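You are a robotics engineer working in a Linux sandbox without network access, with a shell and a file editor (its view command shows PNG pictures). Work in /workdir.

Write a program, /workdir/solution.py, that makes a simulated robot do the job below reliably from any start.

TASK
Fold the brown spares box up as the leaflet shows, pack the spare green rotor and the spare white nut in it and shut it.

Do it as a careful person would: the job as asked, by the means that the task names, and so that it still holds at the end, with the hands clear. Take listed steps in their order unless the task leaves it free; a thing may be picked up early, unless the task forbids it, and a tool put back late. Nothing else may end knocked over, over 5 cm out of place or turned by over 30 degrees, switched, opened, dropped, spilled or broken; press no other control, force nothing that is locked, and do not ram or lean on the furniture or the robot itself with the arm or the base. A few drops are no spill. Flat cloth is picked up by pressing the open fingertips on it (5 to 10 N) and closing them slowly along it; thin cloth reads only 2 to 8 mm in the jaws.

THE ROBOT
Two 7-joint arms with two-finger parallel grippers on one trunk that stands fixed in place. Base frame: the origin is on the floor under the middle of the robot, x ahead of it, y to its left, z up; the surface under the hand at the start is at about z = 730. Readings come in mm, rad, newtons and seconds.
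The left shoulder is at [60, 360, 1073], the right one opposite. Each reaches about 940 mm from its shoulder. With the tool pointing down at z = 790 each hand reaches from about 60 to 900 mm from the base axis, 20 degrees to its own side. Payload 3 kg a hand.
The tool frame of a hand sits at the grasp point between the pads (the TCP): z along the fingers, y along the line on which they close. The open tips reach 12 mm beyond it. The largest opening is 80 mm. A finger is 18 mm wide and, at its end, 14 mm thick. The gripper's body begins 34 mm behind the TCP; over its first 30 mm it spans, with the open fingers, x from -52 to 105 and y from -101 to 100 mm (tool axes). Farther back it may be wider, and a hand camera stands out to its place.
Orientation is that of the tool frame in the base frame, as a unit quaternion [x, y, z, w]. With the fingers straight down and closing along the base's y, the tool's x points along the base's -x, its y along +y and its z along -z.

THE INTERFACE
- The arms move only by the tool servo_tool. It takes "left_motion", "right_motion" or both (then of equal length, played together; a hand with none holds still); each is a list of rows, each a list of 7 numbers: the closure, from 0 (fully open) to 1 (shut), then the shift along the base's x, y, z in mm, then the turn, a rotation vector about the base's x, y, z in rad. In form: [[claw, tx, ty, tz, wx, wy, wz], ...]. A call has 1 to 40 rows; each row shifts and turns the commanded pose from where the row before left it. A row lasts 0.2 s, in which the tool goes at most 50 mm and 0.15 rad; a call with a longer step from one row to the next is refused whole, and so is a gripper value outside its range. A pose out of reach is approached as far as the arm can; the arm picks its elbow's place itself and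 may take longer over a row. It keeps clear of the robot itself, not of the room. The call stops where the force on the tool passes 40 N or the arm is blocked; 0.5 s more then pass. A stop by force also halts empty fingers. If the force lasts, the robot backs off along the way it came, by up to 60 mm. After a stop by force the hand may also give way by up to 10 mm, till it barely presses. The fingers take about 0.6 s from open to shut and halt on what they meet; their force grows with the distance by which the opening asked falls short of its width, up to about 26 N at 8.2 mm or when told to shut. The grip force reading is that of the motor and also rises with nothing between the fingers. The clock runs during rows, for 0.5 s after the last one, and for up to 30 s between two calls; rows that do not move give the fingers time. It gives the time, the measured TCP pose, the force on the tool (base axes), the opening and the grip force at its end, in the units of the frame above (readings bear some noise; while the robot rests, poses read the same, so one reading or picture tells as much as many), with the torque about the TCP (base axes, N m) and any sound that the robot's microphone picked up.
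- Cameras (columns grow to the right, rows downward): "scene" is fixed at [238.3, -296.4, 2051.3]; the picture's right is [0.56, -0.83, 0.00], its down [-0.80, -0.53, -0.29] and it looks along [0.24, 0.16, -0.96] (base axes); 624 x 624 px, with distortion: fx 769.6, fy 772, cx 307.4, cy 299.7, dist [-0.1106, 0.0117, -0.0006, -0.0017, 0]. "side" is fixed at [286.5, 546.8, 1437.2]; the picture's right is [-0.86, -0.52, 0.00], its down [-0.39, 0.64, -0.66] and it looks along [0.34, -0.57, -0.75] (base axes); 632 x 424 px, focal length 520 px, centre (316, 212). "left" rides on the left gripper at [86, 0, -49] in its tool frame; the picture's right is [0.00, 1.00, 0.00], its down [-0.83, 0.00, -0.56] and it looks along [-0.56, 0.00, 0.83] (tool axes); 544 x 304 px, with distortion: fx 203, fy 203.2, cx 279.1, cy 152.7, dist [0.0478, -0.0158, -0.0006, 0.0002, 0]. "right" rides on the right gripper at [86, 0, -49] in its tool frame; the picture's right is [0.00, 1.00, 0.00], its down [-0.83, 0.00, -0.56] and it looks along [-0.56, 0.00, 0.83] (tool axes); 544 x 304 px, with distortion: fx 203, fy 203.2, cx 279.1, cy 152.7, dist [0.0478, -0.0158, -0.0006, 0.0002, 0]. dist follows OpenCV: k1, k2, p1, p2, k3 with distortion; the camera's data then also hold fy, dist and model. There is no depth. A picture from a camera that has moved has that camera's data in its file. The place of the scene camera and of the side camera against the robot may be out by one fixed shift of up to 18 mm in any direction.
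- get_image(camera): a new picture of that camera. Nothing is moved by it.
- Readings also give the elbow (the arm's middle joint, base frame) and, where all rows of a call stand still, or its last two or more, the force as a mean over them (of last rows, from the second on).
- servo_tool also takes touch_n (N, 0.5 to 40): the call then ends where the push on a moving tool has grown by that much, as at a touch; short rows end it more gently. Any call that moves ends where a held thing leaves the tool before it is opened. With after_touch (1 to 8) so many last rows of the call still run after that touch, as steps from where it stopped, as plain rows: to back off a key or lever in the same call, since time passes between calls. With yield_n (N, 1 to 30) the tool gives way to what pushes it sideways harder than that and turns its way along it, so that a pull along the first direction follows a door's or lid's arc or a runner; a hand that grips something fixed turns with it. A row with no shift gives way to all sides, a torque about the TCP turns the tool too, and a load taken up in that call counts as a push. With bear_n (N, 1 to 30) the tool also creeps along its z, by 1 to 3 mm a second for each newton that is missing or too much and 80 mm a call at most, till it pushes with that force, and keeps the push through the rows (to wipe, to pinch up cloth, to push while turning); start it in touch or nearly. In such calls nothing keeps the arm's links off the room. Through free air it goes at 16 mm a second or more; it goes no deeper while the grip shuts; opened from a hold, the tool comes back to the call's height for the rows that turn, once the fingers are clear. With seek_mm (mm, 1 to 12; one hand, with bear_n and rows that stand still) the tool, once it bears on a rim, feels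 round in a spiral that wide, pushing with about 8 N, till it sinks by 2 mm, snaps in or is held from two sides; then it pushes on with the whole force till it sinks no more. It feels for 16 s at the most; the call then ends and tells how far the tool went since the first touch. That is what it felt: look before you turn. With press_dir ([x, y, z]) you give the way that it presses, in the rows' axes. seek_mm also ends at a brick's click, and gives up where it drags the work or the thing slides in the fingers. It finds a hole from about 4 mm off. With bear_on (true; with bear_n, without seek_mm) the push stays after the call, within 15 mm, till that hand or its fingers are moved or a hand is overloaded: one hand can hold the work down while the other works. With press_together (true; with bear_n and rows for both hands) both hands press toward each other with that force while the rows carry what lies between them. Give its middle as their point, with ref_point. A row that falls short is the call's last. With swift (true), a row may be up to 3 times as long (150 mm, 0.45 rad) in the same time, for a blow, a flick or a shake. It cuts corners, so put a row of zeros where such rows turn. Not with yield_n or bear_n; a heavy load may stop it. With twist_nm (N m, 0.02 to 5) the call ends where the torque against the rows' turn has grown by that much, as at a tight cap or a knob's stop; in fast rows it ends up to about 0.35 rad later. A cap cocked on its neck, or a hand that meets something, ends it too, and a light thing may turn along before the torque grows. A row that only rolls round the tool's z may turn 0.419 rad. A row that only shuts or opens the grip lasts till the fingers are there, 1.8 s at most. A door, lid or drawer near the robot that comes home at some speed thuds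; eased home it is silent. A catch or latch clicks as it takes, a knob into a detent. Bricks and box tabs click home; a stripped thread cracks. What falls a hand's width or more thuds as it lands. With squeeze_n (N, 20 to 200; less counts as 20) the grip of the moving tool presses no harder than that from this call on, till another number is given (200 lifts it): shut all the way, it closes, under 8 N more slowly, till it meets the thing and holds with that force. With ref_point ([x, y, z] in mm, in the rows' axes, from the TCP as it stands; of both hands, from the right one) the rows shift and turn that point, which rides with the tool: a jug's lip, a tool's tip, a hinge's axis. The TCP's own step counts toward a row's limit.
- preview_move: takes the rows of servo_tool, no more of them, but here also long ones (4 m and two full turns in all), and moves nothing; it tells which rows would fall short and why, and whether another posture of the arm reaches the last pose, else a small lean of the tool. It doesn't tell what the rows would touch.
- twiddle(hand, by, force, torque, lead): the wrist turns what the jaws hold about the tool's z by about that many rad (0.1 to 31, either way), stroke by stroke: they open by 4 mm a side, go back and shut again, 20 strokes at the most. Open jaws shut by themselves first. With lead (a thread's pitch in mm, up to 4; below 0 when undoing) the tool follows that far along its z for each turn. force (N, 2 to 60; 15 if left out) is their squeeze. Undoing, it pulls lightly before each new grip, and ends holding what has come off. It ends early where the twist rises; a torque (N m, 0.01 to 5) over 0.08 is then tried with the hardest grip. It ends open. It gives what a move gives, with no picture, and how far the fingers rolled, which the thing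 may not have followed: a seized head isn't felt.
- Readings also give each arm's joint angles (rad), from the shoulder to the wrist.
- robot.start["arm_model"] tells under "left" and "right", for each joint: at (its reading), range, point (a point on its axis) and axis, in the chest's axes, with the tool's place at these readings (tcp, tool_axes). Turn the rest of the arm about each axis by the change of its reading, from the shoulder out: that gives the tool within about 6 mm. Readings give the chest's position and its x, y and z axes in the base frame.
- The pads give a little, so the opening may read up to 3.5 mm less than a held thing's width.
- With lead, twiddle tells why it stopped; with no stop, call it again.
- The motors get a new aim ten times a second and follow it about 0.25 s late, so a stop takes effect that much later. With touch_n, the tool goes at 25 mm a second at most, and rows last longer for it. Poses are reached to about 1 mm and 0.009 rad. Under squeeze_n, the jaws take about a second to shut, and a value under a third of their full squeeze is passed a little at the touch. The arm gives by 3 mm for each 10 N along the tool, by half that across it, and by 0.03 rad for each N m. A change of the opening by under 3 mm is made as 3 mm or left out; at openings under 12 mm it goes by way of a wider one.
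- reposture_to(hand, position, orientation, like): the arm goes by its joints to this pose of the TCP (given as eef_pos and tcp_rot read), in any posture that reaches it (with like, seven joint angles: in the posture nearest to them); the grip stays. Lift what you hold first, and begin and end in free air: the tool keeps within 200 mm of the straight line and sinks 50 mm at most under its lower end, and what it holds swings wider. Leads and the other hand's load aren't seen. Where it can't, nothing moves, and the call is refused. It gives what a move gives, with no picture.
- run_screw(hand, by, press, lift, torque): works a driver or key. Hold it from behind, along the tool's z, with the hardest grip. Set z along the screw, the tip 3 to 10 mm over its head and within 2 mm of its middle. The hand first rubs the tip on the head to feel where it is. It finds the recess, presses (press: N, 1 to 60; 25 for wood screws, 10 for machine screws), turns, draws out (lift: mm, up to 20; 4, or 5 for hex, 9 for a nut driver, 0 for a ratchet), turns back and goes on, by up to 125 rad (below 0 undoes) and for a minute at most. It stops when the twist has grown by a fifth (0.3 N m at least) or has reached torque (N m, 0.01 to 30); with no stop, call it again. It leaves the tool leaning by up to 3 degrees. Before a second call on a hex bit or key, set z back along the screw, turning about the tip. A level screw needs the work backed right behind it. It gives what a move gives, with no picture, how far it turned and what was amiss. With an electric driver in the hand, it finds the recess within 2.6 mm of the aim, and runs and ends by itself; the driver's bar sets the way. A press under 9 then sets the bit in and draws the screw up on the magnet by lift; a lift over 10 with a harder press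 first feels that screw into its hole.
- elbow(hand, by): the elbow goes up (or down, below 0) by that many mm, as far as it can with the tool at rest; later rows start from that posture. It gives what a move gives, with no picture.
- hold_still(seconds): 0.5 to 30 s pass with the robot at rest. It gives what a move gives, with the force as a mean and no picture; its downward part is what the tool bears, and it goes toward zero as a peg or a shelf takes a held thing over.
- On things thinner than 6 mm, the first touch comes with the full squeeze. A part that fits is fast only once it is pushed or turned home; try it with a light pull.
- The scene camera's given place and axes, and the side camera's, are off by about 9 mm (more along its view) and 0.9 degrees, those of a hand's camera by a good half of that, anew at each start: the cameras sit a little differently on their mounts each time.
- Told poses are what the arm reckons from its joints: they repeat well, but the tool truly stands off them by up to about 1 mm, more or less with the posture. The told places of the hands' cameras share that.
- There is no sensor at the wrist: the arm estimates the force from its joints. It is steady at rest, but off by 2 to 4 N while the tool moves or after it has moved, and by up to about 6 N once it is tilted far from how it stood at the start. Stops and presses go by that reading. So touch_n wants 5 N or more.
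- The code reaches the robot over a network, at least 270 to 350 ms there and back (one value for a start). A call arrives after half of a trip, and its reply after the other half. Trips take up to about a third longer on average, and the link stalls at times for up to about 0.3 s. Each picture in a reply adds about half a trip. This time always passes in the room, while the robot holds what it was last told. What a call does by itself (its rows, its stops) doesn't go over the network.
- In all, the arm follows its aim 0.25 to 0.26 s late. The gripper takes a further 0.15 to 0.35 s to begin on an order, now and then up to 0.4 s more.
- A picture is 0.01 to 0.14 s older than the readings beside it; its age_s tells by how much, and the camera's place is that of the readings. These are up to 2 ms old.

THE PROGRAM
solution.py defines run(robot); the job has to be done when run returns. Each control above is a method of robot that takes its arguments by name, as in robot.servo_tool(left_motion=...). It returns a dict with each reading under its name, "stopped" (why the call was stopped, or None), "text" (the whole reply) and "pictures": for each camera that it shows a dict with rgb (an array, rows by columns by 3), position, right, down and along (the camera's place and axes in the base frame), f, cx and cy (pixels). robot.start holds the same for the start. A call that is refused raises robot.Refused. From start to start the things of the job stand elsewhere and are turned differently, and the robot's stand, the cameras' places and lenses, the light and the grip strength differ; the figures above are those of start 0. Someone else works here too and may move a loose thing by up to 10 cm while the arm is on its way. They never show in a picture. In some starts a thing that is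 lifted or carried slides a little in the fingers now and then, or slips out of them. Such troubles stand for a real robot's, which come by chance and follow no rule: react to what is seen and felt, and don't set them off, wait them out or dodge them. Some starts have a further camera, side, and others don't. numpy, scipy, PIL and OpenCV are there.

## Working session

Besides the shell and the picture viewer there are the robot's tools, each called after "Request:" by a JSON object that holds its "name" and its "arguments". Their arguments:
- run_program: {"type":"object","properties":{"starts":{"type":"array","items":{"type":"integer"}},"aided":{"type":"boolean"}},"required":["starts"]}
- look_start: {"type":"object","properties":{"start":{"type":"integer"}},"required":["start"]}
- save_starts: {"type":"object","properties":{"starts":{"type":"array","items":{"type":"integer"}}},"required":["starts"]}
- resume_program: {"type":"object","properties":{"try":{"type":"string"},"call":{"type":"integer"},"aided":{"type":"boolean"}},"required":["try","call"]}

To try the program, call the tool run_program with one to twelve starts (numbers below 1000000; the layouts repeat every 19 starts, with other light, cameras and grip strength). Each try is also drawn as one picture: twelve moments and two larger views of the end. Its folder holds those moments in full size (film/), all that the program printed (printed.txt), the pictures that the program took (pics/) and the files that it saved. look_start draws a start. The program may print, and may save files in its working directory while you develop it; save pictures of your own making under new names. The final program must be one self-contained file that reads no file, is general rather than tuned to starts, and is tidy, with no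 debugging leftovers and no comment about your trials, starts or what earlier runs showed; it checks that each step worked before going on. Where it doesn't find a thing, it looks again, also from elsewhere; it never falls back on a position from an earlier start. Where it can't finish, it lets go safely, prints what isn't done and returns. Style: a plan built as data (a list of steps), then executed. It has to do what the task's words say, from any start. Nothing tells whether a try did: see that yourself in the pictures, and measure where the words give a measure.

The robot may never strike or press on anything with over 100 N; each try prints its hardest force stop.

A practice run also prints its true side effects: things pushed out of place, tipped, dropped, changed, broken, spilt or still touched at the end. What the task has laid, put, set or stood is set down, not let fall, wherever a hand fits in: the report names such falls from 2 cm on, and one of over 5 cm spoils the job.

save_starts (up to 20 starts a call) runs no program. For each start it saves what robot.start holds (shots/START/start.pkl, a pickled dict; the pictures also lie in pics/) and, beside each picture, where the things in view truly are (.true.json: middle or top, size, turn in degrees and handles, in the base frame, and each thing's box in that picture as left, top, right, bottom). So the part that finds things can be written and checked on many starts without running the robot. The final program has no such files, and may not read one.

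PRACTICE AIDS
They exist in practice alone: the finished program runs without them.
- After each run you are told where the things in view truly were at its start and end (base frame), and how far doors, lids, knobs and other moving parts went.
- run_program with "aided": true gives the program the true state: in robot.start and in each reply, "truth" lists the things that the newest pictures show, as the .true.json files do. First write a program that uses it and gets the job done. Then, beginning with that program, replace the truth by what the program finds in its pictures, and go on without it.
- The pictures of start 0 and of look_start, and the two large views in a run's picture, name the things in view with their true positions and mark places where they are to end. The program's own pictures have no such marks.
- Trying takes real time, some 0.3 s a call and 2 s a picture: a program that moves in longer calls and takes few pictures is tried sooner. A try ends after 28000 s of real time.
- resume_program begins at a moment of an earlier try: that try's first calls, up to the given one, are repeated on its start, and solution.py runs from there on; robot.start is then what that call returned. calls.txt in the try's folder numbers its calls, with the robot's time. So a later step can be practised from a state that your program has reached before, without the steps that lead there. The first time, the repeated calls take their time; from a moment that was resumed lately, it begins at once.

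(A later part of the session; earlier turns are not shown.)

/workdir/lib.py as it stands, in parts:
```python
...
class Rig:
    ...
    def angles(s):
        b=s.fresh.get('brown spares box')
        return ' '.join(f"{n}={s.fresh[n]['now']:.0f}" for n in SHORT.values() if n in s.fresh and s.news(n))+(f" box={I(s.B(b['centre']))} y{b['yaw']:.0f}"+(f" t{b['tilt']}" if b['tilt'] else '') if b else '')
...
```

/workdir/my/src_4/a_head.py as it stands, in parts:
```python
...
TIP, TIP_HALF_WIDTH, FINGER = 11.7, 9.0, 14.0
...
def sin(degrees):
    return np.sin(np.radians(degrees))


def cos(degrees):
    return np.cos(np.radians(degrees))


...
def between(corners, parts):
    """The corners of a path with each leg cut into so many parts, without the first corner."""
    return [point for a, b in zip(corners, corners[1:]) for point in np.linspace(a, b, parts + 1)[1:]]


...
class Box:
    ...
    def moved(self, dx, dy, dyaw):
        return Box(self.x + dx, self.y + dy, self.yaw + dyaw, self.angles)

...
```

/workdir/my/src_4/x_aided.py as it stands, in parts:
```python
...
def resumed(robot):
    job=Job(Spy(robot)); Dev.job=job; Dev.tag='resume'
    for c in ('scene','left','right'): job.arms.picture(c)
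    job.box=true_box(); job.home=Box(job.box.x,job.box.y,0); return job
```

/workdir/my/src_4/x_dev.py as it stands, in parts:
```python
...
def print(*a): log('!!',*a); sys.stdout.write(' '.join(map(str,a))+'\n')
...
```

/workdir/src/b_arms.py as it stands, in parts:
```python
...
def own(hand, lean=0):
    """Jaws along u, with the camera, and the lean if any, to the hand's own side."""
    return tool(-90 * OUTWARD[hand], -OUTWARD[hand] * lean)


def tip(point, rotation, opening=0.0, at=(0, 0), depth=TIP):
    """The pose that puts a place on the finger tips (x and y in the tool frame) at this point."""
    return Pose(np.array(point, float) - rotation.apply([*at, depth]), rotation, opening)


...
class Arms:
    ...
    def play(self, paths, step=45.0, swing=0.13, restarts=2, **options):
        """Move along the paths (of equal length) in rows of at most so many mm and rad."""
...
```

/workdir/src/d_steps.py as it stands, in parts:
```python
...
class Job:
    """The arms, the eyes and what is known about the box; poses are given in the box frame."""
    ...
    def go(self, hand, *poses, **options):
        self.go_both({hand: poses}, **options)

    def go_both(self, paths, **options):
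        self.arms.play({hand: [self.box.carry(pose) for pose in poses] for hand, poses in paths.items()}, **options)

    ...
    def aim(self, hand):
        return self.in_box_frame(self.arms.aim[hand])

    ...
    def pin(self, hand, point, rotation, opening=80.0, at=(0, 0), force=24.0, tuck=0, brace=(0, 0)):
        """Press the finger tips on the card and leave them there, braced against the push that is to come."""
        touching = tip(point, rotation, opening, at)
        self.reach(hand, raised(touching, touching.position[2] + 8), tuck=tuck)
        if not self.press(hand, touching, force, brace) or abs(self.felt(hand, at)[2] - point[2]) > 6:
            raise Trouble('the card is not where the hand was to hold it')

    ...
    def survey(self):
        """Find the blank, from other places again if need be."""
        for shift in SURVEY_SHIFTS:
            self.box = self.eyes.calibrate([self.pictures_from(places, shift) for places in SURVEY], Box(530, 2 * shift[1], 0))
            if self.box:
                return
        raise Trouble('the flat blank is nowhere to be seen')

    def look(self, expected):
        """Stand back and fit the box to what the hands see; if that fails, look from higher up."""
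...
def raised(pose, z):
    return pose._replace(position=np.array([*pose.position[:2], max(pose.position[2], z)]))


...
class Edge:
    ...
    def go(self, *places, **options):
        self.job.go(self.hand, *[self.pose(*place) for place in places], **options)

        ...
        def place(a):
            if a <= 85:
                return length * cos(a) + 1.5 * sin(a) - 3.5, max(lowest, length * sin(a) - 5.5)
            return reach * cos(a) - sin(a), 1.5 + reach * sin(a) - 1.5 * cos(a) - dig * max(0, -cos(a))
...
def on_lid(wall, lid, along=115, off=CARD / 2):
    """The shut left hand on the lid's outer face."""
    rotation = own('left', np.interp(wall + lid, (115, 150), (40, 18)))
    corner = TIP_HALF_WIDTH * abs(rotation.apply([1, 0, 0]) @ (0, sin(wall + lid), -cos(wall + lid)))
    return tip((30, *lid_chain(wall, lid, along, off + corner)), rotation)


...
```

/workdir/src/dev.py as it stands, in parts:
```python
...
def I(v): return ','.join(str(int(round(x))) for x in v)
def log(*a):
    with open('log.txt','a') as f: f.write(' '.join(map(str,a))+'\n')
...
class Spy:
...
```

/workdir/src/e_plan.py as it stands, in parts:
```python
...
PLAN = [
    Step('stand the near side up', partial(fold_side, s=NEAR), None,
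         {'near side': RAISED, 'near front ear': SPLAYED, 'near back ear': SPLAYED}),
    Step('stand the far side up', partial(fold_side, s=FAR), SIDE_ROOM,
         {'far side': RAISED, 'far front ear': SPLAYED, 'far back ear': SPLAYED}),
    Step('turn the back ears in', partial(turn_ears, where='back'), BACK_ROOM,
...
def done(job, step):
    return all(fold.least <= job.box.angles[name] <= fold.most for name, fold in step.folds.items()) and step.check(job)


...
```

```bash
cd /workdir; my/T2 116 0 999; my/G 114_start54 "^== roll" 20,60 | grep -n "lock_\|press" | cut -c1-150; echo; my/G 114_start55 "^== roll" 1,70 | grep  "lock_\|press\|!!" | cut -c1-170
```

```text
116_start54
 352 run FW89.5 WT80.2 IW98.8 LS88.8 RS88.8 LF89.6 RF89.6 v-81.2 z1.8 tcp20.5 w22.1 F -1 1 -0 T -0.01 -0.27 0.11
 354 press FW90.5 WT80.3 IW98.7 LS88.8 RS88.8 LF90.6 RF90.6 v-81.2 z1.6 tcp17.7 w22.1 F 0 1 19 T -0.08 0.03 0.22
 355 press FW90.2 WT88.5 IW90.6 LS89.2 RS89.2 LF90.0 RF90.0 v-81.2 z0.7 tcp17.0 w22.1 F 2 2 29 T -0.14 0.26 0.12
 357 run FW89.4 WT88.6 IW90.6 LS89.2 RS89.2 LF89.6 RF89.6 v-81.3 z0.8 tcp20.1 w22.1 F -0 2 0 T -0.25 -0.20 0.08
10:[336] press  R 49,-84,20 e 2,3,10 F 2,6,18 w9.0 | box=0,2 y0
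11:[337] press  R 49,-84,20 e 3,4,13 F 2,6,24 w9.0 | WT=60 IW=119 box=0,2 y0
14:[342] press  R 50,-91,19 e 2,4,10 F 0,8,15 w22.9 | WT=67 IW=113 box=0,2 y0
15:[343] press  R 49,-91,18 e 3,5,14 F 3,9,22 w22.3 heard: click, click | WT=81 IW=99 box=0,2 y0
16:[344] press  R 49,-91,18 e 4,6,17 F 3,10,27 w22.3 | box=0,2 y0
18:[348] press  R 49,-86,18 e 1,1,8 F -1,0,14 w22.1 |
19:[349] press  R 49,-85,18 e 2,3,11 F 0,1,22 w22.1 |
25:[378] press  R -14,174,17 e 0,1,9 F -6,-2,15 w70.3 |
26:[379] press  R -14,174,17 e 0,2,12 F -8,-4,20 w70.1 |

[257] press  L -18,120,15 e 1,1,9 F -2,7,25 |
[334] press  R 51,-85,21 e 4,2,12 F 0,-3,27 w16.6 | WT=73 IW=96 box=0,-3 y-0
[335] press  R 51,-85,21 e 4,2,13 F 0,-4,32 w16.3 | box=0,-3 y-0
!! While trying to roll the front wall over the ears: STOP3r 40 N (the readings are from after the stop); the commanded pose is now the measured one
[366] press  L -18,119,15 e 1,0,9 F -5,8,26 |
[388] press  R 50,-86,19 e 3,1,9 F 0,-6,20 w9.2 | WT=74 IW=106
[389] press  R 50,-87,18 e 3,1,12 F 0,-6,25 w9.4 heard: click, click | WT=80 IW=100
[395] press  R 49,-94,17 e 2,3,7 F -2,2,13 w22.8 |
[396] press  (l F -3,4,24) R 49,-94,17 e 3,5,14 F -1,2,25 w22.5 | WT=90
[400] press  R 49,-85,17 e 1,2,6 F -1,-2,11 w22.3 |
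[402] press  R 49,-85,17 e 3,3,11 F -2,-1,21 w22.3 | IW=90
[432] press  R -14,174,17 e 0,2,10 F -5,-4,17 w69.5 |
[433] press  R -14,174,17 e 0,2,13 F -5,-3,22 w69.5 |
```

```bash
cd /workdir; C=200 my/G 114_start54 "^== roll" 12,29; echo; C=200 my/G 114_start55 "^== roll" 12,42
```

```text
[294] crease  R 50,-108,72 e 0,-1,1 F -2,-2,2 w60.9 | FW=26 WT=49 IW=12
[296] crease  R 49,-131,72 e -1,0,0 F -1,0,0 w12.4 | FW=28 IW=9
[301] crease  R 50,-108,104 e 0,-1,0 F 1,-2,-2 w2.9 | FW=62 WT=25 IW=-0 BW=4 box=0,0 y0 t4
[304] crease  R 49,-108,104 e -1,-2,0 F 1,1,0 w44.5 | FW=50 WT=29 IW=2 BW=-0
[305] hover  R 49,-107,125 e -1,-1,0 F -1,2,0 w44.5 | FW=29 WT=25
[310] reach  R 50,-234,66 e 0,0,-1 F 0,-1,0 w64.5 |
[316] push  R 51,-86,66 e 1,-1,5 F 0,-5,9 w63.4 | FW=92 WT=40 IW=51 RF=98 LF=98
[318] push  R 49,-71,50 e -1,0,2 F 0,0,5 w57.3 | WT=47 IW=66 RS=84 RF=95 LS=84 LF=95
[319] lock  (l F 0,1,2) R 50,-70,44 e 0,1,10 F 0,0,0 w42.4 STOP4r 40 N | FW=89 WT=53 IW=71 RF=92 LF=92
[321] lock  L -18,118,15 e 1,0,9 F -4,3,29 | IW=69
[322] lock  R 50,-69,44 e 0,2,10 F -5,0,21 w42.8 |
[324] lock  (l F 0,0,5) R 50,-71,43 e 0,11,24 F 0,0,2 w36.8 STOP5r 45 N | IW=78 RS=85 LS=85
[325] lock  L -17,119,15 e 2,0,9 F 2,3,29 | IW=75
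[328] lock  (l F 0,1,5) R 51,-70,43 e 1,12,23 F 0,1,2 w36.3 STOP8r 45 N | IW=80 box=1,3 y0
[329] lock  L -16,120,15 e 4,1,9 F 5,7,30 | WT=51 box=1,3 y0
[333] lock  R 50,-82,20 e 0,-1,1 F -1,3,-1 w13.0 | WT=56 IW=118 RS=88 RF=90 LS=88 LF=90 box=0,2 y0
[334] lock  R 49,-84,20 e -1,1,0 F 1,7,0 w9.0 | WT=58 IW=121 box=0,2 y0
[336] press  R 49,-84,20 e 2,3,10 F 2,6,18 w9.0 | box=0,2 y0

[299] crease  R 51,-108,72 e 1,-1,1 F -1,-4,1 w60.7 | FW=21 WT=56 IW=12
[301] crease  R 50,-131,72 e 0,0,0 F 2,-3,0 w12.7 | WT=59 IW=9
[306] crease  R 51,-108,105 e 1,-1,0 F 0,-3,0 w2.5 | FW=63 WT=28 IW=-1 BW=2 box=0,0 y0 t2
[309] crease  R 50,-107,104 e 0,-1,0 F 0,0,1 w44.4 | FW=29 WT=30 IW=1 BW=-0
[310] hover  R 49,-106,125 e -1,0,0 F -1,-2,0 w44.4 |
[314] reach  R 49,-234,66 e -1,0,0 F 0,0,-1 w64.4 |
[320] push  R 52,-87,66 e 2,-2,4 F -1,-7,10 w63.7 | FW=92 WT=46 IW=46 RS=82 RF=98 LF=100
[322] push  R 51,-71,50 e 1,1,2 F 0,-3,4 w57.3 | WT=61 IW=50 RS=86 RF=95 LS=86 LF=95
[324] lock  R 51,-71,35 e 1,0,1 F 1,-2,1 w40.5 | FW=90 WT=80 IW=53 RS=88 RF=92 LS=88 LF=92
[326] lock  (l F -3,-1,2) R 51,-75,32 e 1,7,12 F -1,-3,2 w39.1 stopped in row 3 (right hand): the held thing left the tool; the commanded pose is now the measured one | FW=88 WT=87 RF=89 LF=89 box=0,-
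[327] lock  L -17,120,15 e 2,1,9 F -3,3,26 | box=0,-2 y-0
[330] lock  R 52,-81,21 e 2,0,2 F 2,0,4 w23.9 | FW=89 WT=92 IW=68 RS=90 LS=90 box=0,-2 y-0
[332] lock  R 51,-84,21 e 1,2,2 F -1,0,5 w20.2 | WT=82 IW=83 box=0,-3 y-0
[334] press  R 51,-85,21 e 4,2,12 F 0,-3,27 w16.6 | WT=73 IW=96 box=0,-3 y-0
[335] press  R 51,-85,21 e 4,2,13 F 0,-4,32 w16.3 | box=0,-3 y-0
[336] lock  (l F -3,1,3) R 51,-85,18 e 4,2,9 F 0,-2,4 w26.2 STOP3r 40 N | WT=80 IW=82 box=1,-6 y-0
[340] roll  R 50,-86,124 e -1,-1,-1 F 0,0,0 w77.5 | FW=51 WT=51 IW=52 RF=87 LF=88 box=1,-6 y-0
!! While trying to roll the front wall over the ears: STOP3r 40 N (the readings are from after the stop); the commanded pose is now the measured one
>> at 494,14 y-0.9 err 0.1,0.5,-0.3 FW=50(51) WT=58(51) IW=46(52) LS=91(90) RS=88(90) LF=88(88) RF=90(87) q0.94 clicks 0
[364] reach  L -17,120,23 e 0,0,0 F -1,1,0 |
[366] press  L -18,119,15 e 1,0,9 F -5,8,26 |
[372] reach  R 50,-113,54 e 0,0,0 F -1,0,-1 w77.5 | FW=49
[375] gather  R 50,-65,72 e 0,-1,0 F 0,-2,-1 w78.0 | FW=85 BW=2 RF=89 LF=89 box=0,-1 y0 t2
[377] gather  R 50,-77,66 e 0,-1,0 F 1,-1,0 w55.2 | FW=82 box=1,-1 y0 t1
[380] gather  R 50,-70,46 e 0,-1,1 F 0,-5,0 w47.8 | FW=85 WT=29 IW=92 BW=-0
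[381] lock  R 50,-72,36 e 0,-1,2 F -2,-6,4 w47.6 | FW=83 WT=42 IW=84
[384] lock  R 50,-82,20 e 0,-1,1 F 1,-4,2 w17.7 | FW=90 WT=75 IW=94
[386] lock  R 50,-86,19 e 0,-1,0 F 1,-5,2 w9.2 | WT=71 IW=109
[388] press  R 50,-86,19 e 3,1,9 F 0,-6,20 w9.2 | WT=74 IW=106
[389] press  R 50,-87,18 e 3,1,12 F 0,-6,25 w9.4 heard: click, click | WT=80 IW=100
[391] lock  R 50,-85,17 e 3,2,9 F 2,-2,19 w22.3 | WT=88 IW=91
```

```bash
cd /workdir; cat > src/t.py <<'EOF'
def run(robot):
    job=Job(Spy(robot)); job.survey()
    a=(job.box.x*7.3)%360; d=(70*cos(a),70*sin(a),12*sin(3*a)); log('== offset',I(d))
    job.box=job.box.moved(*d)
    play(job,0,2)
EOF
./B t
```

```text
(no output)
```

Request:
{"name": "run_program", "arguments": {"starts": [0,1,2,3], "aided": true}}

```text
start 0: the program ran to its end; ended at 189 s after 89 calls; force stops 1, the hardest at 40 N; side effects: none; picture: runs/117_start0/film.png
truly, at the start (base frame, mm): brown spares box middle [541.0, -29.0, 731.0], turned -7.0 degrees; spare green rotor middle [562.0, -396.0, 746.0], turned -139.0 degrees; brown spares box inside top [541.0, -27.0, 733.0], turned -7.0 degrees; spare white nut middle [550.0, -301.0, 743.0], turned -169.0 degrees; brown spares box right side middle [661.0, -43.0, 731.0], turned to 0.0 degrees (shut 90.0, open 0.0); brown spares box right back ear middle [674.0, 69.0, 731.0], turned to 0.0 degrees (shut 90.0, open 0.0); brown spares box back wall middle [554.0, 83.0, 731.0], turned to -0.0 degrees (shut 90.0, open 0.0); brown spares box right front ear middle [647.0, -157.0, 731.0], turned to -0.0 degrees (shut 90.0, open 0.0); brown spares box front wall middle [528.0, -142.0, 731.0], turned to -0.0 degrees (shut 90.0, open 0.0); brown spares box wall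 top middle [525.0, -169.0, 731.0], turned to -0.0 degrees (shut 90.0, open 0.0); brown spares box left side middle [421.0, -15.0, 731.0], turned to 0.0 degrees (shut 90.0, open 0.0); brown spares box right lid wing middle [677.0, 181.0, 731.0], turned to 0.0 degrees (shut 90.0, open 0.0); spares box leaflet middle [903.0, -4.0, 863.0], turned -87.0 degrees; brown spares box lid middle [567.0, 191.0, 731.0], turned to 0.0 degrees (shut 90.0, open 0.0); brown spares box inner wall middle [521.0, -196.0, 731.0], turned to 0.0 degrees (shut 90.0, open 0.0); brown spares box left back ear middle [435.0, 97.0, 731.0], turned to 0.0 degrees (shut 90.0, open 0.0)
truly, at the end (base frame, mm): brown spares box middle [534.0, 29.0, 731.0], turned -1.0 degrees; spare green rotor middle [562.0, -396.0, 746.0], turned -139.0 degrees; brown spares box inside top [534.0, 31.0, 733.0], turned -1.0 degrees; spare white nut middle [550.0, -301.0, 743.0], turned -169.0 degrees; brown spares box wall top middle [533.0, -112.0, 732.0], turned to 0.0 degrees (shut 90.0, open 0.0); brown spares box lid flap middle [538.0, 354.0, 732.0], turned to 0.0 degrees (shut 90.0, open 0.0); brown spares box front wall middle [533.0, -84.0, 732.0], turned to 0.0 degrees (shut 90.0, open 0.0); brown spares box inner wall middle [532.0, -139.0, 732.0], turned to -0.0 degrees (shut 90.0, open 0.0); brown spares box right front ear middle [647.0, -81.0, 756.0], turned to -38.8 degrees (shut 90.0, open 0.0); brown spares box lid middle [537.0, 250.0, 731.0], turned to 0.0 degrees (shut 90.0, open 0.0); brown spares box left front ear middle [417.0, -78.0, 755.0], turned to -40.8 degrees (shut 90.0, open 0.0); brown spares box left lid wing middle [426.0, 255.0, 732.0], turned to 0.2 degrees (shut 90.0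, open 0.0); brown spares box right lid wing middle [648.0, 252.0, 732.0], turned to 0.1 degrees (shut 90.0, open 0.0); brown spares box right side middle [630.0, 28.0, 756.0], turned to 91.5 degrees (shut 90.0, open 0.0); brown spares box left side middle [438.0, 30.0, 756.0], turned to 89.7 degrees (shut 90.0, open 0.0); brown spares box back wall middle [536.0, 142.0, 731.0], turned to -0.0 degrees (shut 90.0, open 0.0)
truly, parts that move: brown spares box right side turns from 90 (shut) to 0 (open) degrees: 0 at the start, 0 to 160.8 on the way, 91.5 at the end; brown spares box right back ear turns from 90 (shut) to 0 (open) degrees: 0 at the start, -77.6 to 0 on the way, -38.9 at the end; brown spares box back wall turns from 90 (shut) to 0 (open) degrees: -0 at the start, -0.1 to -0 on the way, -0 at the end; brown spares box right front ear turns from 90 (shut) to 0 (open) degrees: -0 at the start, -77.6 to 0.1 on the way, -38.8 at the end; brown spares box front wall turns from 90 (shut) to 0 (open) degrees: -0 at the start, -0 to 0.1 on the way, 0 at the end; brown spares box wall top turns from 90 (shut) to 0 (open) degrees: -0 at the start, -0 to -0 on the way, 0 at the end; brown spares box left side turns from 90 (shut) to 0 (open) degrees: 0 at the start, 0 to 161.5 on the way, 89.7 at the end; brown spares box right lid wing turns from 90 (shut) to 0 (open) degrees: 0 at the start, 0 to 0.1 on the way, 0.1 at the end
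While trying to stand the near side up: stopped in row 4 (left hand): the force on the tool passed its limit at 40 N (the readings are from after the stop); the commanded pose is now the measured one

start 1: the program ran to its end; ended at 249 s after 109 calls; force stops 4, the hardest at 44 N; side effects: none; picture: runs/117_start1/film.png
truly, at the start (base frame, mm): brown spares box middle [505.0, -36.0, 731.0], turned -20.0 degrees; spare green rotor middle [533.0, -379.0, 746.0], turned 158.0 degrees; brown spares box inside top [505.0, -35.0, 733.0], turned -20.0 degrees; spare white nut middle [612.0, -324.0, 743.0], turned 128.0 degrees; grey tray middle [563.0, -363.0, 735.0], turned 128.0 degrees; brown spares box right back ear middle [656.0, 30.0, 731.0], turned to 0.0 degrees (shut 90.0, open 0.0); brown spares box right lid wing middle [684.0, 138.0, 731.0], turned to 0.0 degrees (shut 90.0, open 0.0); brown spares box inner wall middle [448.0, -194.0, 731.0], turned to 0.0 degrees (shut 90.0, open 0.0); brown spares box right side middle [618.0, -77.0, 731.0], turned to 0.0 degrees (shut 90.0, open 0.0); brown spares box back wall middle [542.0, 70.0, 731.0], turned to -0.0 degrees (shut 90.0, open 0.0); spares box leaflet middle [915.0, 24.0, 863.0], turned -88.0 degrees; brown spares box wall top middle [457.0, -169.0, 731.0], turned to -0.0 degrees (shut 90.0, open 0.0); brown spares box lid middle [579.0, 172.0, 731.0], turned to 0.0 degrees (shut 90.0, open 0.0); brown spares box right front ear middle [580.0, -185.0, 731.0], turned to -0.0 degrees (shut 90.0, open 0.0); brown spares box front wall middle [467.0, -143.0, 731.0], turned to -0.0 degrees (shut 90.0, open 0.0); brown spares box lid flap middle [613.0, 270.0, 731.0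], turned to 0.0 degrees (shut 90.0, open 0.0)
truly, at the end (base frame, mm): brown spares box middle [535.0, 27.0, 732.0], turned -1.0 degrees; spare green rotor middle [533.0, -379.0, 746.0], turned 158.0 degrees; brown spares box inside top [535.0, 29.0, 733.0], turned -1.0 degrees; spare white nut middle [612.0, -324.0, 743.0], turned 128.0 degrees; brown spares box wall top middle [533.0, -113.0, 732.0], turned to 0.7 degrees (shut 90.0, open 0.0); brown spares box front wall middle [533.0, -86.0, 732.0], turned to 0.0 degrees (shut 90.0, open 0.0); brown spares box lid flap middle [540.0, 352.0, 732.0], turned to 0.0 degrees (shut 90.0, open 0.0); brown spares box inner wall middle [532.0, -140.0, 732.0], turned to -0.0 degrees (shut 90.0, open 0.0); brown spares box right front ear middle [647.0, -83.0, 756.0], turned to -38.7 degrees (shut 90.0, open 0.0); brown spares box left front ear middle [417.0, -79.0, 755.0], turned to -40.4 degrees (shut 90.0, open 0.0); brown spares box lid middle [538.0, 248.0, 731.0], turned to 0.0 degrees (shut 90.0, open 0.0); brown spares box left lid wing middle [428.0, 253.0, 732.0], turned to 0.2 degrees (shut 90.0, open 0.0); brown spares box right side middle [631.0, 26.0, 756.0], turned to 91.5 degrees (shut 90.0, open 0.0); brown spares box right lid wing middle [649.0, 250.0, 732.0], turned to 0.2 degrees (shut 90.0, open 0.0); brown spares box left side middle [438.0, 29.0, 756.0], turned to 89.8 degrees (shut 90.0, open 0.0); brown spares box back wall middle [536.0, 140.0, 731.0], turned to -0.0 degrees (shut 90.0, open 0.0)
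truly, parts that move: brown spares box right back ear turns from 90 (shut) to 0 (open) degrees: 0 at the start, -77.4 to 0.2 on the way, -38.7 at the end; brown spares box right lid wing turns from 90 (shut) to 0 (open) degrees: 0 at the start, 0 to 0.2 on the way, 0.2 at the end; brown spares box inner wall turns from 90 (shut) to 0 (open) degrees: 0 at the start, 0 to 0 on the way, -0 at the end; brown spares box right side turns from 90 (shut) to 0 (open) degrees: 0 at the start, 0 to 160.7 on the way, 91.5 at the end; brown spares box back wall turns from 90 (shut) to 0 (open) degrees: -0 at the start, -0 to 0.4 on the way, -0 at the end; brown spares box wall top turns from 90 (shut) to 0 (open) degrees: -0 at the start, -0 to 0.8 on the way, 0.7 at the end; brown spares box lid turns from 90 (shut) to 0 (open) degrees: 0 at the start, -0.5 to 0 on the way, 0 at the end; brown spares box right front ear turns from 90 (shut) to 0 (open) degrees: -0 at the start, -77.4 to 1.1 on the way, -38.7 at the end
While trying to stand the near side up: stopped in row 21 (left hand): the force on the tool passed its limit at 42 N (the readings are from after the stop); the commanded pose is now the measured one

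start 2: the program ran to its end; ended at 203 s after 88 calls; force stops 0; side effects: none; picture: runs/117_start2/film.png
truly, at the start (base frame, mm): brown spares box middle [535.0, -1.0, 731.0], turned 5.0 degrees; spare green rotor middle [594.0, -282.0, 746.0], turned -38.0 degrees; brown spares box inside top [534.0, 1.0, 733.0], turned 5.0 degrees; spare white nut middle [504.0, -313.0, 743.0], turned -68.0 degrees; grey tray middle [561.0, -289.0, 735.0], turned -68.0 degrees; brown spares box back wall middle [525.0, 112.0, 731.0], turned to -0.0 degrees (shut 90.0, open 0.0); brown spares box inner wall middle [548.0, -168.0, 731.0], turned to -0.0 degrees (shut 90.0, open 0.0); brown spares box left back ear middle [405.0, 101.0, 731.0], turned to 0.0 degrees (shut 90.0, open 0.0); brown spares box left front ear middle [424.0, -125.0, 731.0], turned to -0.0 degrees (shut 90.0, open 0.0); brown spares box left side middle [414.0, -11.0, 731.0], turned to 0.0 degrees (shut 90.0, open 0.0); brown spares box wall top middle [546.0, -141.0, 731.0], turned to -0.0 degrees (shut 90.0, open 0.0); brown spares box front wall middle [544.0, -114.0, 731.0], turned to -0.0 degrees (shut 90.0, open 0.0); brown spares box lid middle [516.0, 220.0, 731.0], turned to 0.0 degrees (shut 90.0, open 0.0); brown spares box left lid wing middle [406.0, 214.0, 731.0], turned to 0.0 degrees (shut 90.0, open 0.0); brown spares box right back ear middle [645.0, 121.0, 731.0], turned to 0.0 degrees (shut 90.0, open 0.0); brown spares box right side middle [655.0, 9.0, 731.0], turned to 0.0 degrees (shut 90.0, open 0.0)
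truly, at the end (base frame, mm): brown spares box middle [500.0, 69.0, 732.0], turned 0.0 degrees; spare green rotor middle [594.0, -282.0, 746.0], turned -38.0 degrees; brown spares box inside top [500.0, 71.0, 733.0], turned 0.0 degrees; spare white nut middle [504.0, -313.0, 743.0], turned -68.0 degrees; brown spares box wall top middle [500.0, -71.0, 732.0], turned to 0.0 degrees (shut 90.0, open 0.0); brown spares box front wall middle [500.0, -44.0, 732.0], turned to 0.0 degrees (shut 90.0, open 0.0); brown spares box inner wall middle [500.0, -98.0, 732.0], turned to -0.0 degrees (shut 90.0, open 0.0); brown spares box lid flap middle [501.0, 394.0, 731.0], turned to 0.0 degrees (shut 90.0, open 0.0); brown spares box right front ear middle [614.0, -39.0, 756.0], turned to -39.1 degrees (shut 90.0, open 0.0); brown spares box left front ear middle [384.0, -38.0, 755.0], turned to -40.7 degrees (shut 90.0, open 0.0); brown spares box lid middle [501.0, 291.0, 731.0], turned to -0.0 degrees (shut 90.0, open 0.0); brown spares box right lid wing middle [612.0, 294.0, 732.0], turned to 0.0 degrees (shut 90.0, open 0.0); brown spares box right side middle [596.0, 69.0, 756.0], turned to 91.8 degrees (shut 90.0, open 0.0); brown spares box left lid wing middle [390.0, 294.0, 732.0], turned to 0.1 degrees (shut 90.0, open 0.0); brown spares box left side middle [404.0, 70.0, 756.0], turned to 89.8 degrees (shut 90.0, open 0.0); brown spares box back wall middle [501.0, 183.0, 732.0], turned to 0.0 degrees (shut 90.0, open 0.0)
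truly, parts that move: brown spares box back wall turns from 90 (shut) to 0 (open) degrees: -0 at the start, -0 to 0.1 on the way, 0 at the end; brown spares box inner wall turns from 90 (shut) to 0 (open) degrees: -0 at the start, -0 to -0 on the way, -0 at the end; brown spares box left back ear turns from 90 (shut) to 0 (open) degrees: 0 at the start, -78.9 to 0.1 on the way, -40.8 at the end; brown spares box left front ear turns from 90 (shut) to 0 (open) degrees: -0 at the start, -78.9 to -0 on the way, -40.7 at the end; brown spares box left side turns from 90 (shut) to 0 (open) degrees: 0 at the start, -0.1 to 161.5 on the way, 89.8 at the end; brown spares box wall top turns from 90 (shut) to 0 (open) degrees: -0 at the start, -0 to -0 on the way, 0 at the end; brown spares box front wall turns from 90 (shut) to 0 (open) degrees: -0 at the start, -0 to -0 on the way, 0 at the end; brown spares box lid turns from 90 (shut) to 0 (open) degrees: 0 at the start, 0 to 0 on the way, -0 at the end

start 3: the program ran to its end; ended at 194 s after 84 calls; force stops 2, the hardest at 40 N; side effects: none; picture: runs/117_start3/film.png
truly, at the start (base frame, mm): brown spares box middle [588.0, -5.0, 731.0], turned 2.0 degrees; spare green rotor middle [538.0, -287.0, 746.0], turned 46.0 degrees; brown spares box inside top [588.0, -3.0, 733.0], turned 2.0 degrees; spare white nut middle [558.0, -381.0, 743.0], turned 16.0 degrees; brown spares box right back ear middle [704.0, 113.0, 731.0], turned to 0.0 degrees (shut 90.0, open 0.0); brown spares box right lid wing middle [690.0, 224.0, 731.0], turned to 0.0 degrees (shut 90.0, open 0.0); brown spares box back wall middle [584.0, 109.0, 731.0], turned to -0.0 degrees (shut 90.0, open 0.0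); brown spares box right side middle [709.0, 0.0, 731.0], turned to 0.0 degrees (shut 90.0, open 0.0); brown spares box lid middle [579.0, 217.0, 731.0], turned to 0.0 degrees (shut 90.0, open 0.0); grey tray middle [541.0, -321.0, 735.0], turned 16.0 degrees; spares box leaflet middle [969.0, 38.0, 863.0], turned -84.0 degrees; brown spares box lid flap middle [575.0, 320.0, 731.0], turned to 0.0 degrees (shut 90.0, open 0.0); brown spares box left front ear middle [472.0, -124.0, 731.0], turned to -0.0 degrees (shut 90.0, open 0.0); brown spares box left back ear middle [463.0, 103.0, 731.0], turned to 0.0 degrees (shut 90.0, open 0.0); brown spares box inner wall middle [595.0, -172.0, 731.0], turned to -0.0 degrees (shut 90.0, open 0.0); brown spares box left lid wing middle [469.0, 215.0, 731.0], turned to 0.0 degrees (shut 90.0, open 0.0)
truly, at the end (base frame, mm): brown spares box middle [585.0, -7.0, 732.0], turned 0.0 degrees; spare green rotor middle [538.0, -287.0, 746.0], turned 46.0 degrees; brown spares box inside top [585.0, -6.0, 733.0], turned 0.0 degrees; spare white nut middle [558.0, -381.0, 743.0], turned 16.0 degrees; brown spares box wall top middle [586.0, -148.0, 732.0], turned to -0.0 degrees (shut 90.0, open 0.0); brown spares box front wall middle [586.0, -121.0, 732.0], turned to 0.1 degrees (shut 90.0, open 0.0); brown spares box lid flap middle [583.0, 317.0, 731.0], turned to 0.0 degrees (shut 90.0, open 0.0); brown spares box inner wall middle [586.0, -175.0, 732.0], turned to -0.0 degrees (shut 90.0, open 0.0); brown spares box right front ear middle [700.0, -115.0, 756.0], turned to -38.6 degrees (shut 90.0, open 0.0); brown spares box left front ear middle [471.0, -116.0, 756.0], turned to -40.7 degrees (shut 90.0, open 0.0);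 brown spares box lid middle [584.0, 214.0, 731.0], turned to -0.0 degrees (shut 90.0, open 0.0); brown spares box left lid wing middle [473.0, 216.0, 732.0], turned to 0.1 degrees (shut 90.0, open 0.0); brown spares box right side middle [681.0, -7.0, 756.0], turned to 91.5 degrees (shut 90.0, open 0.0); brown spares box right lid wing middle [694.0, 218.0, 732.0], turned to 0.0 degrees (shut 90.0, open 0.0); brown spares box left side middle [490.0, -8.0, 756.0], turned to 92.9 degrees (shut 90.0, open 0.0); grey tray middle [541.0, -321.0, 735.0], turned 16.0 degrees
truly, parts that move: brown spares box right back ear turns from 90 (shut) to 0 (open) degrees: 0 at the start, -77.2 to 0.1 on the way, -38.6 at the end; brown spares box right lid wing turns from 90 (shut) to 0 (open) degrees: 0 at the start, 0 to 0 on the way, 0 at the end; brown spares box back wall turns from 90 (shut) to 0 (open) degrees: -0 at the start, -0 to -0 on the way, 0 at the end; brown spares box right side turns from 90 (shut) to 0 (open) degrees: 0 at the start, 0 to 160.7 on the way, 91.5 at the end; brown spares box lid turns from 90 (shut) to 0 (open) degrees: 0 at the start, -0.1 to 0 on the way, -0 at the end; brown spares box lid flap turns from 90 (shut) to 0 (open) degrees: 0 at the start, 0 to 0 on the way, 0 at the end; brown spares box left front ear turns from 90 (shut) to 0 (open) degrees: -0 at the start, -78.9 to -0 on the way, -40.7 at the end; brown spares box left back ear turns from 90 (shut) to 0 (open) degrees: 0 at the start, -78.9 to 0.1 on the way, -40.8 at the end
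```

```bash
cd /workdir; C=700 my/S 117 -a
```

```text
117_start0
   survey | survey @540,-29 y-6.8 err -0.6,0.2,0.1
   offset 68,-18,-9
   stand near side up | [45]sweep:STOP l40 | !!  stopped in row 4 (left hand): the force on the tool passed its lim | @540,-30 y-6.9 err 0.0,-0.6,0.0 LS=0(0) LF=2(0) LB=-38(0) q0.98 c0 | @540,-30 y-7.2 err -0.1,0.1,0.2 LS=94(93) LF=-43(-41) LB=-41(-41) q0.98 c0
   stand far side up | slide to 535,30 [-27, -15, -42, -45, -13] | @535,30 y0.1 err 0.3,-0.5,0.1 q0.98 c0 | @534,29 y-0.7 err 0.4,-0.2,-0.0 RS=90(92) RF=-39(-39) RB=-42(-39) q0.97 c0
117_start3
   survey | survey @588,-3 y2.1 err 0.2,1.9,-0.1
   offset 63,-31,-12
   stand near side up | [41]engage:STOP l40 | [51]sweep:STOP l40 | @585,-3 y1.8 err -0.2,1.7,0.0 LS=1(0) LF=-1(0) LB=-38(0) q1.00 c0 | @586,-4 y1.0 err 0.4,2.1,-0.1 LS=93(93) LF=-42(-41) LB=-29(-41) q0.99 c0
   stand far side up | @585,-6 y0.2 err 0.4,1.3,-0.2 RS=90(92) RF=-40(-39) RB=-11(-39) q1.00 c0
117_start2
   survey | survey @533,-1 y4.7 err -1.5,0.2,0.1
   offset 29,-64,3
   stand near side up | @534,1 y5.6 err -0.8,0.8,-0.2 LS=1(0) LF=2(0) LB=0(0) q0.96 c0 | @533,-0 y5.4 err -0.5,-0.2,0.3 LS=94(93) LF=-43(-41) LB=-12(-41) q0.97 c0
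   stand far side up | slide to 500,70 [-11, -13, -30, -10, 22] | @501,70 y0.3 err -0.1,-0.7,-0.1 q0.98 c0 | @500,69 y-0.2 err -0.1,0.4,-0.2 RS=90(92) RF=-40(-39) RB=-42(-39) q0.99 c0
117_start1
   survey | survey @504,-35 y-19.7 err -0.7,1.1,0.2
   offset 10,69,-11
   stand near side up | @503,-36 y-19.8 err 0.1,1.0,0.1 LS=19(20) LF=8(0) LB=25(25) q0.97 c0 | [102]sweep:STOP r40 | [110]sweep:STOP l44 | [116]sweep:STOP l41 | [122]sweep:STOP l42 | !!  stopped in row 21 (left hand): the force on the tool passed its li | @559,-60 y-23.8 err -0.2,1.2,-0.2 LS=61(62) LF=-1(-1) LB=13(13) q0.99 c0 | @559,-60 y-24.3 err -0.2,0.7,-0.1 LS=93(93) LF=-42(-40) LB=-16(-40) q0.98 c0
   stand far side up | slide to 535,30 [-42, -15, -42, -45, -13] | @535,30 y-0.1 err -0.5,0.7,-0.1 q0.98 c0 | @535,28 y-0.9 err -0.5,1.3,0.2 RS=90(92) RF=-40(-39) RB=-15(-39) q0.99 c0
```

```bash
cd /workdir; for s in 44 56 48; do t=$(awk '/^== shut/{print l; exit} /^\[/{l=$1}' runs/114_start$s/log.txt | tr -d '[]'); echo $s $t $(my/C $t 114_start$s); done; C=150 my/G 114_start56 "^== shut" 1,30
cat > src/t.py <<'EOF'
def run(robot):
    job=resumed(robot,'114_start56')
    wall, lid = job.box.angles['back wall'], job.box.angles['lid']
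    slant = own('right', 25)
    log('== failed tuck')
    job.pin('right', (-15, -86, 51), slant, 60, at=(TIP_HALF_WIDTH, 0), force=20, tuck=30)
    job.go('left', tip((0, 340, 200), own('left', 20)), on_lid(wall, lid, 195, 30), on_lid(wall, lid, 150, 22))
    way = [(35, 20, 145), (50, 25, 138), (65, 30, 130), (80, 33, 125), (88, 35, 125)]
    way = [(wall, lid, 150)] + [place for place in way if sum(place[:2]) > min(wall + lid + 10, 120)]
    job.go('left', *[on_lid(*place) for place in between(way, 3)], step=14)
    job.go('right', tip((-15,-78,68),slant,60),tip((-15,-170,90),slant,60), step=10)
    try:
        job.go('left', *[on_lid(90, a) for a in (41, 45, 51, 55, 61, 65, 68, 72,76,80)], step=10)
        job.go('left', *[on_lid(90, a) for a in (84, 87, 90, 92)], step=5)
        job.go('left', raised(job.aim('left'), 90), step=5)
    except Trouble as t: print(t)
    job.look({'back wall':89,'lid':92})
    log('done?',done(job,PLAN[11]))
    play(job,11)
EOF
./B t
```

```text
44 660 297 660.3 s get_image
56 618 274 618.6 s get_image
48 662 296 662.5 s get_image
== shut the lid
[624] reach  R -14,-82,73 e 1,0,0 F 0,2,0 w59.8 | box=0,2 y0
[626] press  R -16,-83,66 e 1,1,8 F -2,1,21 w59.8 | box=0,2 y0
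[628] tuck_flap_in  L 29,281,90 e -1,0,0 F 3,4,0 w34.9 | box=0,2 y0
[635] tuck_flap_in  L 30,35,167 e 0,1,1 F 1,3,0 | BW=90 LID=32 box=0,2 y0 t1
[638] tuck_flap_in  R -15,-143,83 e 0,1,0 F 2,2,0 w59.8 | LID=29 RB=90 box=0,-6 y-0
[641] tuck_flap_in  L 29,-15,98 e -1,1,1 F 1,3,1 | LID=70 box=-2,-11 y-1
[643] tuck_flap_in  R -14,-88,82 e 1,-1,1 F 2,-1,0 w59.8 | FL=120 box=-1,-10 y-2
[645] tuck_flap_in  L 30,-19,85 e 0,1,1 F -1,4,6 R -15,-91,68 e 0,-1,-1 F 0,-1,-1 w60.1 | LID=78 FL=123 box=0,-9 y-2
[647] tuck_flap_in  R -15,-128,97 e 0,0,0 F 0,1,-1 w59.8 | BW=89 FL=94 box=-1,-10 y-2
[650] shut_lid  L 29,-22,62 e -1,1,1 F 0,1,1 | LID=93 FL=87 RS=89 box=-1,-10 y-2
[652] shut_lid  L 29,-22,90 e -1,1,0 F 1,3,-1 | box=-1,-10 y-2
>> at 530,-0 y-2.6 err -0.8,-2.1,0.3 BW=83(89) LID=97(93) q0.90 clicks 2
!! The box is folded, packed and shut.
```

Request:
{"name": "resume_program", "arguments": {"try": "114_start56", "call": 274, "aided": true}}

```text
start 56: the program ran to its end; ended at 857 s after 111 calls; force stops 16, the hardest at 54 N; side effects: none; picture: runs/118_start56/film.png
truly, at the start (base frame, mm): brown spares box middle [582.0, -29.0, 731.0], turned 32.0 degrees; spare green rotor middle [496.0, -350.0, 746.0], turned 123.0 degrees; brown spares box inside top [581.0, -27.0, 733.0], turned 32.0 degrees; spare white nut middle [592.0, -351.0, 743.0], turned 93.0 degrees; brown spares box back wall middle [521.0, 67.0, 731.0], turned to -0.0 degrees (shut 90.0, open 0.0); brown spares box left side middle [480.0, -93.0, 731.0], turned to 0.0 degrees (shut 90.0, open 0.0); brown spares box right side middle [684.0, 36.0, 731.0], turned to 0.0 degrees (shut 90.0, open 0.0); brown spares box left back ear middle [420.0, 3.0, 731.0],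 turned to 0.0 degrees (shut 90.0, open 0.0); brown spares box front wall middle [642.0, -125.0, 731.0], turned to -0.0 degrees (shut 90.0, open 0.0); brown spares box right back ear middle [624.0, 131.0, 731.0], turned to 0.0 degrees (shut 90.0, open 0.0); grey tray middle [530.0, -354.0, 735.0], turned 93.0 degrees; brown spares box wall top middle [657.0, -148.0, 731.0], turned to -0.0 degrees (shut 90.0, open 0.0); brown spares box lid middle [464.0, 159.0, 731.0], turned to 0.0 degrees (shut 90.0, open 0.0); brown spares box left front ear middle [541.0, -190.0, 731.0], turned to -0.0 degrees (shut 90.0, open 0.0); brown spares box right front ear middle [745.0, -62.0, 731.0], turned to -0.0 degrees (shut 90.0, open 0.0); brown spares box inner wall middle [671.0, -171.0, 731.0], turned to -0.0 degrees (shut 90.0, open 0.0)
truly, at the end (base frame, mm): brown spares box middle [457.0, -348.0, 731.0], turned -16.0 degrees; spare green rotor middle [441.0, -290.0, 745.0], turned 148.0 degrees; brown spares box inside top [457.0, -346.0, 733.0], turned -16.0 degrees; spare white nut middle [534.0, -300.0, 742.0], turned 117.0 degrees; brown spares box wall top middle [434.0, -431.0, 780.0], turned to 80.6 degrees (shut 90.0, open 0.0); brown spares box inner wall middle [435.0, -427.0, 757.0], turned to 98.4 degrees (shut 90.0, open 0.0); brown spares box front wall middle [433.0, -434.0, 756.0], turned to 89.5 degrees (shut 90.0, open 0.0); brown spares box lid flap middle [479.0, -271.0, 945.0], turned to 53.1 degrees (shut 90.0, open 0.0); brown spares box right front ear middle [498.0, -449.0, 755.0], turned to 89.6 degrees (shut 90.0, open 0.0); brown spares box left front ear middle [369.0, -413.0, 755.0], turned to 89.6 degrees (shut 90.0, open 0.0); brown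 spares box right side middle [549.0, -374.0, 756.0], turned to 91.1 degrees (shut 90.0, open 0.0); brown spares box left side middle [365.0, -322.0, 756.0], turned to 91.2 degrees (shut 90.0, open 0.0); grey tray middle [494.0, -520.0, 735.0], turned 75.0 degrees; brown spares box lid middle [486.0, -243.0, 852.0], turned to 47.3 degrees (shut 90.0, open 0.0); brown spares box right lid wing middle [570.0, -286.0, 853.0], turned to 88.6 degrees (shut 90.0, open 0.0); brown spares box left lid wing middle [392.0, -237.0, 853.0], turned to 88.7 degrees (shut 90.0, open 0.0)
truly, parts that move: brown spares box back wall turns from 90 (shut) to 0 (open) degrees: -0 at the start, -0.2 to 90.5 on the way, 50.4 at the end; brown spares box left side turns from 90 (shut) to 0 (open) degrees: 0 at the start, 0 to 161.5 on the way, 91.2 at the end; brown spares box right side turns from 90 (shut) to 0 (open) degrees: 0 at the start, 0 to 160.8 on the way, 91.1 at the end; brown spares box left back ear turns from 90 (shut) to 0 (open) degrees: 0 at the start, -78.9 to 169.8 on the way, 88.1 at the end; brown spares box front wall turns from 90 (shut) to 0 (open) degrees: -0 at the start, -0 to 91.5 on the way, 89.5 at the end; brown spares box right back ear turns from 90 (shut) to 0 (open) degrees: 0 at the start, -77.7 to 167.4 on the way, 87.9 at the end; brown spares box wall top turns from 90 (shut) to 0 (open) degrees: -0 at the start, -0.8 to 81.5 on the way, 80.6 at the end; brown spares box lid turns from 90 (shut) to 0 (open) degrees: 0 at the start, 0 to 87.7 on the way, 47.3 at the end
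While trying to shut the lid: stopped in row 4 (left hand): the force on the tool passed its limit at 42 N (the readings are from after the stop); the commanded pose is now the measured one
While trying to shut the lid: stopped in row 4 (left hand): the force on the tool passed its limit at 46 N (the readings are from after the stop); the commanded pose is now the measured one
While trying to shut the lid: stopped in row 5 (left hand): the force on the tool passed its limit at 48 N (the readings are from after the stop); the commanded pose is now the measured one
While trying to shut the lid: stopped in row 5 (left hand): the force on the tool passed its limit at 49 N (the readings are from after the stop); the commanded pose is now the measured one
END could not shut the lid
```

```bash
cd /workdir; C=170 my/G 118 "^== failed" 1,50
```

```text
== failed tuck
[625] reach  R -15,-83,73 e 0,0,0 F 1,0,0 w59.8 | FW=90 WT=81 IW=98 BW=27 LID=7 FL=68 RS=89 RF=90 RW=91 LS=89 LF=90 LB=88 LW=91
[626] press  R -16,-83,66 e 1,1,8 F 0,2,21 w59.8 |
[629] run  L 30,281,91 e 0,0,0 F 1,0,1 w34.9 |
[635] run  L 29,33,168 e -1,0,1 F 3,4,-1 | BW=90 LID=31 box=0,0 y0 t1
[639] run  R -16,-175,101 e -1,0,0 F 1,1,0 w59.8 | LID=29 RB=90 box=-1,-8 y-1
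[643] run  L 29,-20,84 e -1,0,1 F 1,0,0 | LID=78 box=-3,-15 y-2
[645] run  L 30,-22,68 e 0,1,7 F -4,3,15 | LID=88 FL=14 box=-3,-15 y-2
[647] run  L 30,-22,91 e 0,0,1 F 0,1,-1 | LID=74 FL=38 box=-2,-19 y-2
>> at 530,-9 y-4.0 err 0.8,-1.8,-0.0 BW=51(64) LID=46(47) q0.95 clicks 0
done? False
== shut the lid
[664] reach  R -15,-82,73 e 0,1,0 F 0,1,0 w60.1 | BW=50 box=-1,2 y0
[666] press  R -15,-83,66 e 2,1,8 F -2,1,20 w60.1 | box=-1,2 y0
[669] tuck_flap_in  L 30,136,200 e 0,0,0 F -1,1,0 w19.4 | box=-1,2 y0
[672] tuck_flap_in  L 30,34,168 e 0,0,1 F 3,1,4 | LID=58 RB=92 box=0,2 y0
[675] tuck_flap_in  R -15,-143,83 e 0,0,0 F 1,1,0 w60.1 | BW=69 RB=88
[676] tuck_flap_in  L 32,23,159 e 2,40,61 F 1,1,1 STOP5l 42 N | box=-1,-16 y-1
[678] tuck_flap_in  R -15,-143,83 e 0,0,0 F 1,0,1 w60.1 | box=-1,-16 y-1
[679] tuck_flap_in  L 34,13,151 e 4,30,53 F 3,1,0 STOP5l 40 N | box=0,-32 y-2
[680] tuck_flap_in  R -15,-143,83 e 0,0,0 F 2,1,0 w60.1 | box=0,-32 y-2
[682] tuck_flap_in  L 34,5,148 e 4,22,50 F 1,2,1 STOP4l 42 N | box=1,-46 y-2
!! While trying to shut the lid: STOP4l 42 N (the readings are from after the stop); the commanded pose is now the measured one
>> at 529,-57 y-6.6 err 0.6,-0.9,-0.1 BW=51(50) LID=51(46) q0.91 clicks 0
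[700] reach  R -15,-83,73 e 0,0,0 F -1,1,-1 w60.1 |
[702] press  R -16,-83,66 e 1,1,8 F -3,3,21 w60.1 |
[705] tuck_flap_in  L 29,122,200 e -1,0,0 F 0,1,1 w19.8 |
[708] tuck_flap_in  L 30,36,171 e 0,3,4 F -3,9,8 | LID=60 RB=90 box=-1,1 y-0 t1
[710] tuck_flap_in  (l F 0,2,1) R -14,-143,83 e 1,0,0 F 0,1,-1 w60.1 | BW=68 RB=92 box=0,-3 y-0
[712] tuck_flap_in  L 33,22,164 e 3,38,66 F -1,0,0 w0.4 STOP5l 45 N | RB=90 RW=89 LW=89 box=-1,-20 y-1
[713] tuck_flap_in  R -15,-141,84 e 0,2,1 F 1,1,-1 w60.1 | BW=67 RB=88 box=-1,-20 y-1
[715] tuck_flap_in  L 35,19,161 e 5,35,64 F -1,3,3 STOP4l 54 N | box=-5,-26 y-3
[716] tuck_flap_in  R -15,-142,83 e 0,1,0 F 1,1,0 w60.1 | box=-5,-27 y-3
[717] tuck_flap_in  L 36,14,157 e 6,30,59 F 0,2,0 STOP4l 46 N | BW=64 LID=57 box=-4,-48 y-3
!! While trying to shut the lid: STOP4l 46 N (the readings are from after the stop); the commanded pose is now the measured one
>> at 520,-105 y-10.4 err 0.9,-1.2,-0.5 BW=49(50) LID=46(46) q0.87 clicks 0
[735] reach  R -15,-83,73 e 0,0,0 F 1,1,0 w59.8 |
[737] press  R -16,-84,66 e 1,0,8 F -2,3,24 w60.1 |
[740] tuck_flap_in  L 29,143,199 e -1,-1,0 F 0,3,1 w24.8 |
[743] tuck_flap_in  L 30,36,170 e 0,2,4 F -3,10,10 | LID=60 RB=90 box=-1,1 y0 t2
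[746] tuck_flap_in  (l F 0,2,0) R -15,-144,83 e 0,0,0 F 0,0,-1 w59.8 | BW=68 box=0,-3 y0
[749] tuck_flap_in  L 35,-11,125 e 5,5,27 F 0,1,3 w9.0 STOP12l 50 N | BW=66 LS=90 box=-3,-82 y-6
[750] tuck_flap_in  (l F 0,1,-2) R -15,-144,82 e 0,0,0 F -1,1,0 w59.8 | RB=88 box=-4,-83 y-6
[752] tuck_flap_in  L 35,-14,120 e 5,2,23 F 0,3,4 STOP3l 46 N | RS=90 box=-5,-88 y-6
[753] tuck_flap_in  R -16,-143,82 e -1,0,-1 F 0,1,0 w59.8 | box=-5,-88 y-6
[754] tuck_flap_in  L 35,-12,113 e 5,4,15 F 2,10,31 | RB=90 box=-5,-88 y-6
[755] tuck_flap_in  (l F 0,2,4) R -15,-138,83 e 0,-51,2 F 2,0,0 w59.8 STOP2l 40 N | box=-6,-90 y-6
[757] tuck_flap_in  L 35,-14,110 e 5,2,12 F 7,9,25 | box=-6,-90 y-6
[760] tuck_flap_in  (l F -1,25,30) R -11,-92,84 e 4,-5,3 F 1,-17,1 w59.8 | BW=68 FL=54 RB=93 box=-5,-91 y-6 t5 R:cube-LID-4 R:cube-FL-8 R:wrist-FL-3
[761] tuck_flap_in  L 37,-6,110 e 7,14,26 F 2,2,3 R -9,-92,83 e 6,-1,14 F 1,1,-1 w59.8 STOP2l 46 N | BW=61 RB=88 box=-5,-95 y-5 R:cube-FL-2 R:wrist-FL-6
```

```bash
cd /workdir; my/C 661 118; grep -n "get_image" runs/118*/calls.txt | sed -n '$!d;p' >/dev/null; awk '$2>645 && $2<665' runs/118*/calls.txt
cat > src/t.py <<'EOF'
def run(robot):
    job=resumed(robot,'114_start56')
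    wall, lid = 50,46
    slant = own('right', 25)
    def tucker(v, z):
        return tip((-15, v, z), slant, 60, at=(-TIP_HALF_WIDTH, 0))
    log('== retry')
    try:
        job.pin('right', (-15, -86, 51), own('right',36), 60, at=(TIP_HALF_WIDTH, 0), force=22, tuck=30, brace=(0,-1))
        job.go('left', tip((0, 340, 200), own('left', 20)), on_lid(wall, lid, 90, 60), on_lid(wall, lid, 25, 22))
        for w in ((50,46,22),(70,48,20),(88,50,18),(90,55,22),(90,59,30),(90,60,60),(90,60,115)):
            job.go('left', on_lid(*w), step=8)
        job.go('right', raised(job.aim('right'),job.aim('right').position[2]+12), tucker(-130, 76), step=10)
        for a in (65,68,72): job.go('left', on_lid(90, a), step=10)
        job.go('right', tucker(-74, 74), step=8)
        job.go_both({'left': [on_lid(90, 76), on_lid(90, 80)], 'right': [tucker(-74, 65), tucker(-77, 62)]}, step=5)
        job.go('right', tucker(-108, 70), tucker(-115, 90), step=10)
        job.go('left', *[on_lid(90, a) for a in (84, 87, 90, 92)], step=5)
        job.go('left', raised(job.aim('left'), 90), step=5)
    except Trouble as t: print(t)
    job.look({'back wall':89,'lid':92})
    log('done?',done(job,PLAN[11]))
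EOF
./B t
```

```text
292 655.9 s get_image
286 646.9 s servo_tool
287 648.3 s servo_tool
288 650.8 s reposture_to
289 653.0 s reposture_to
290 655.1 s servo_tool
291 655.5 s get_image
292 655.9 s get_image
293 662.2 s reposture_to
294 664.5 s servo_tool
```

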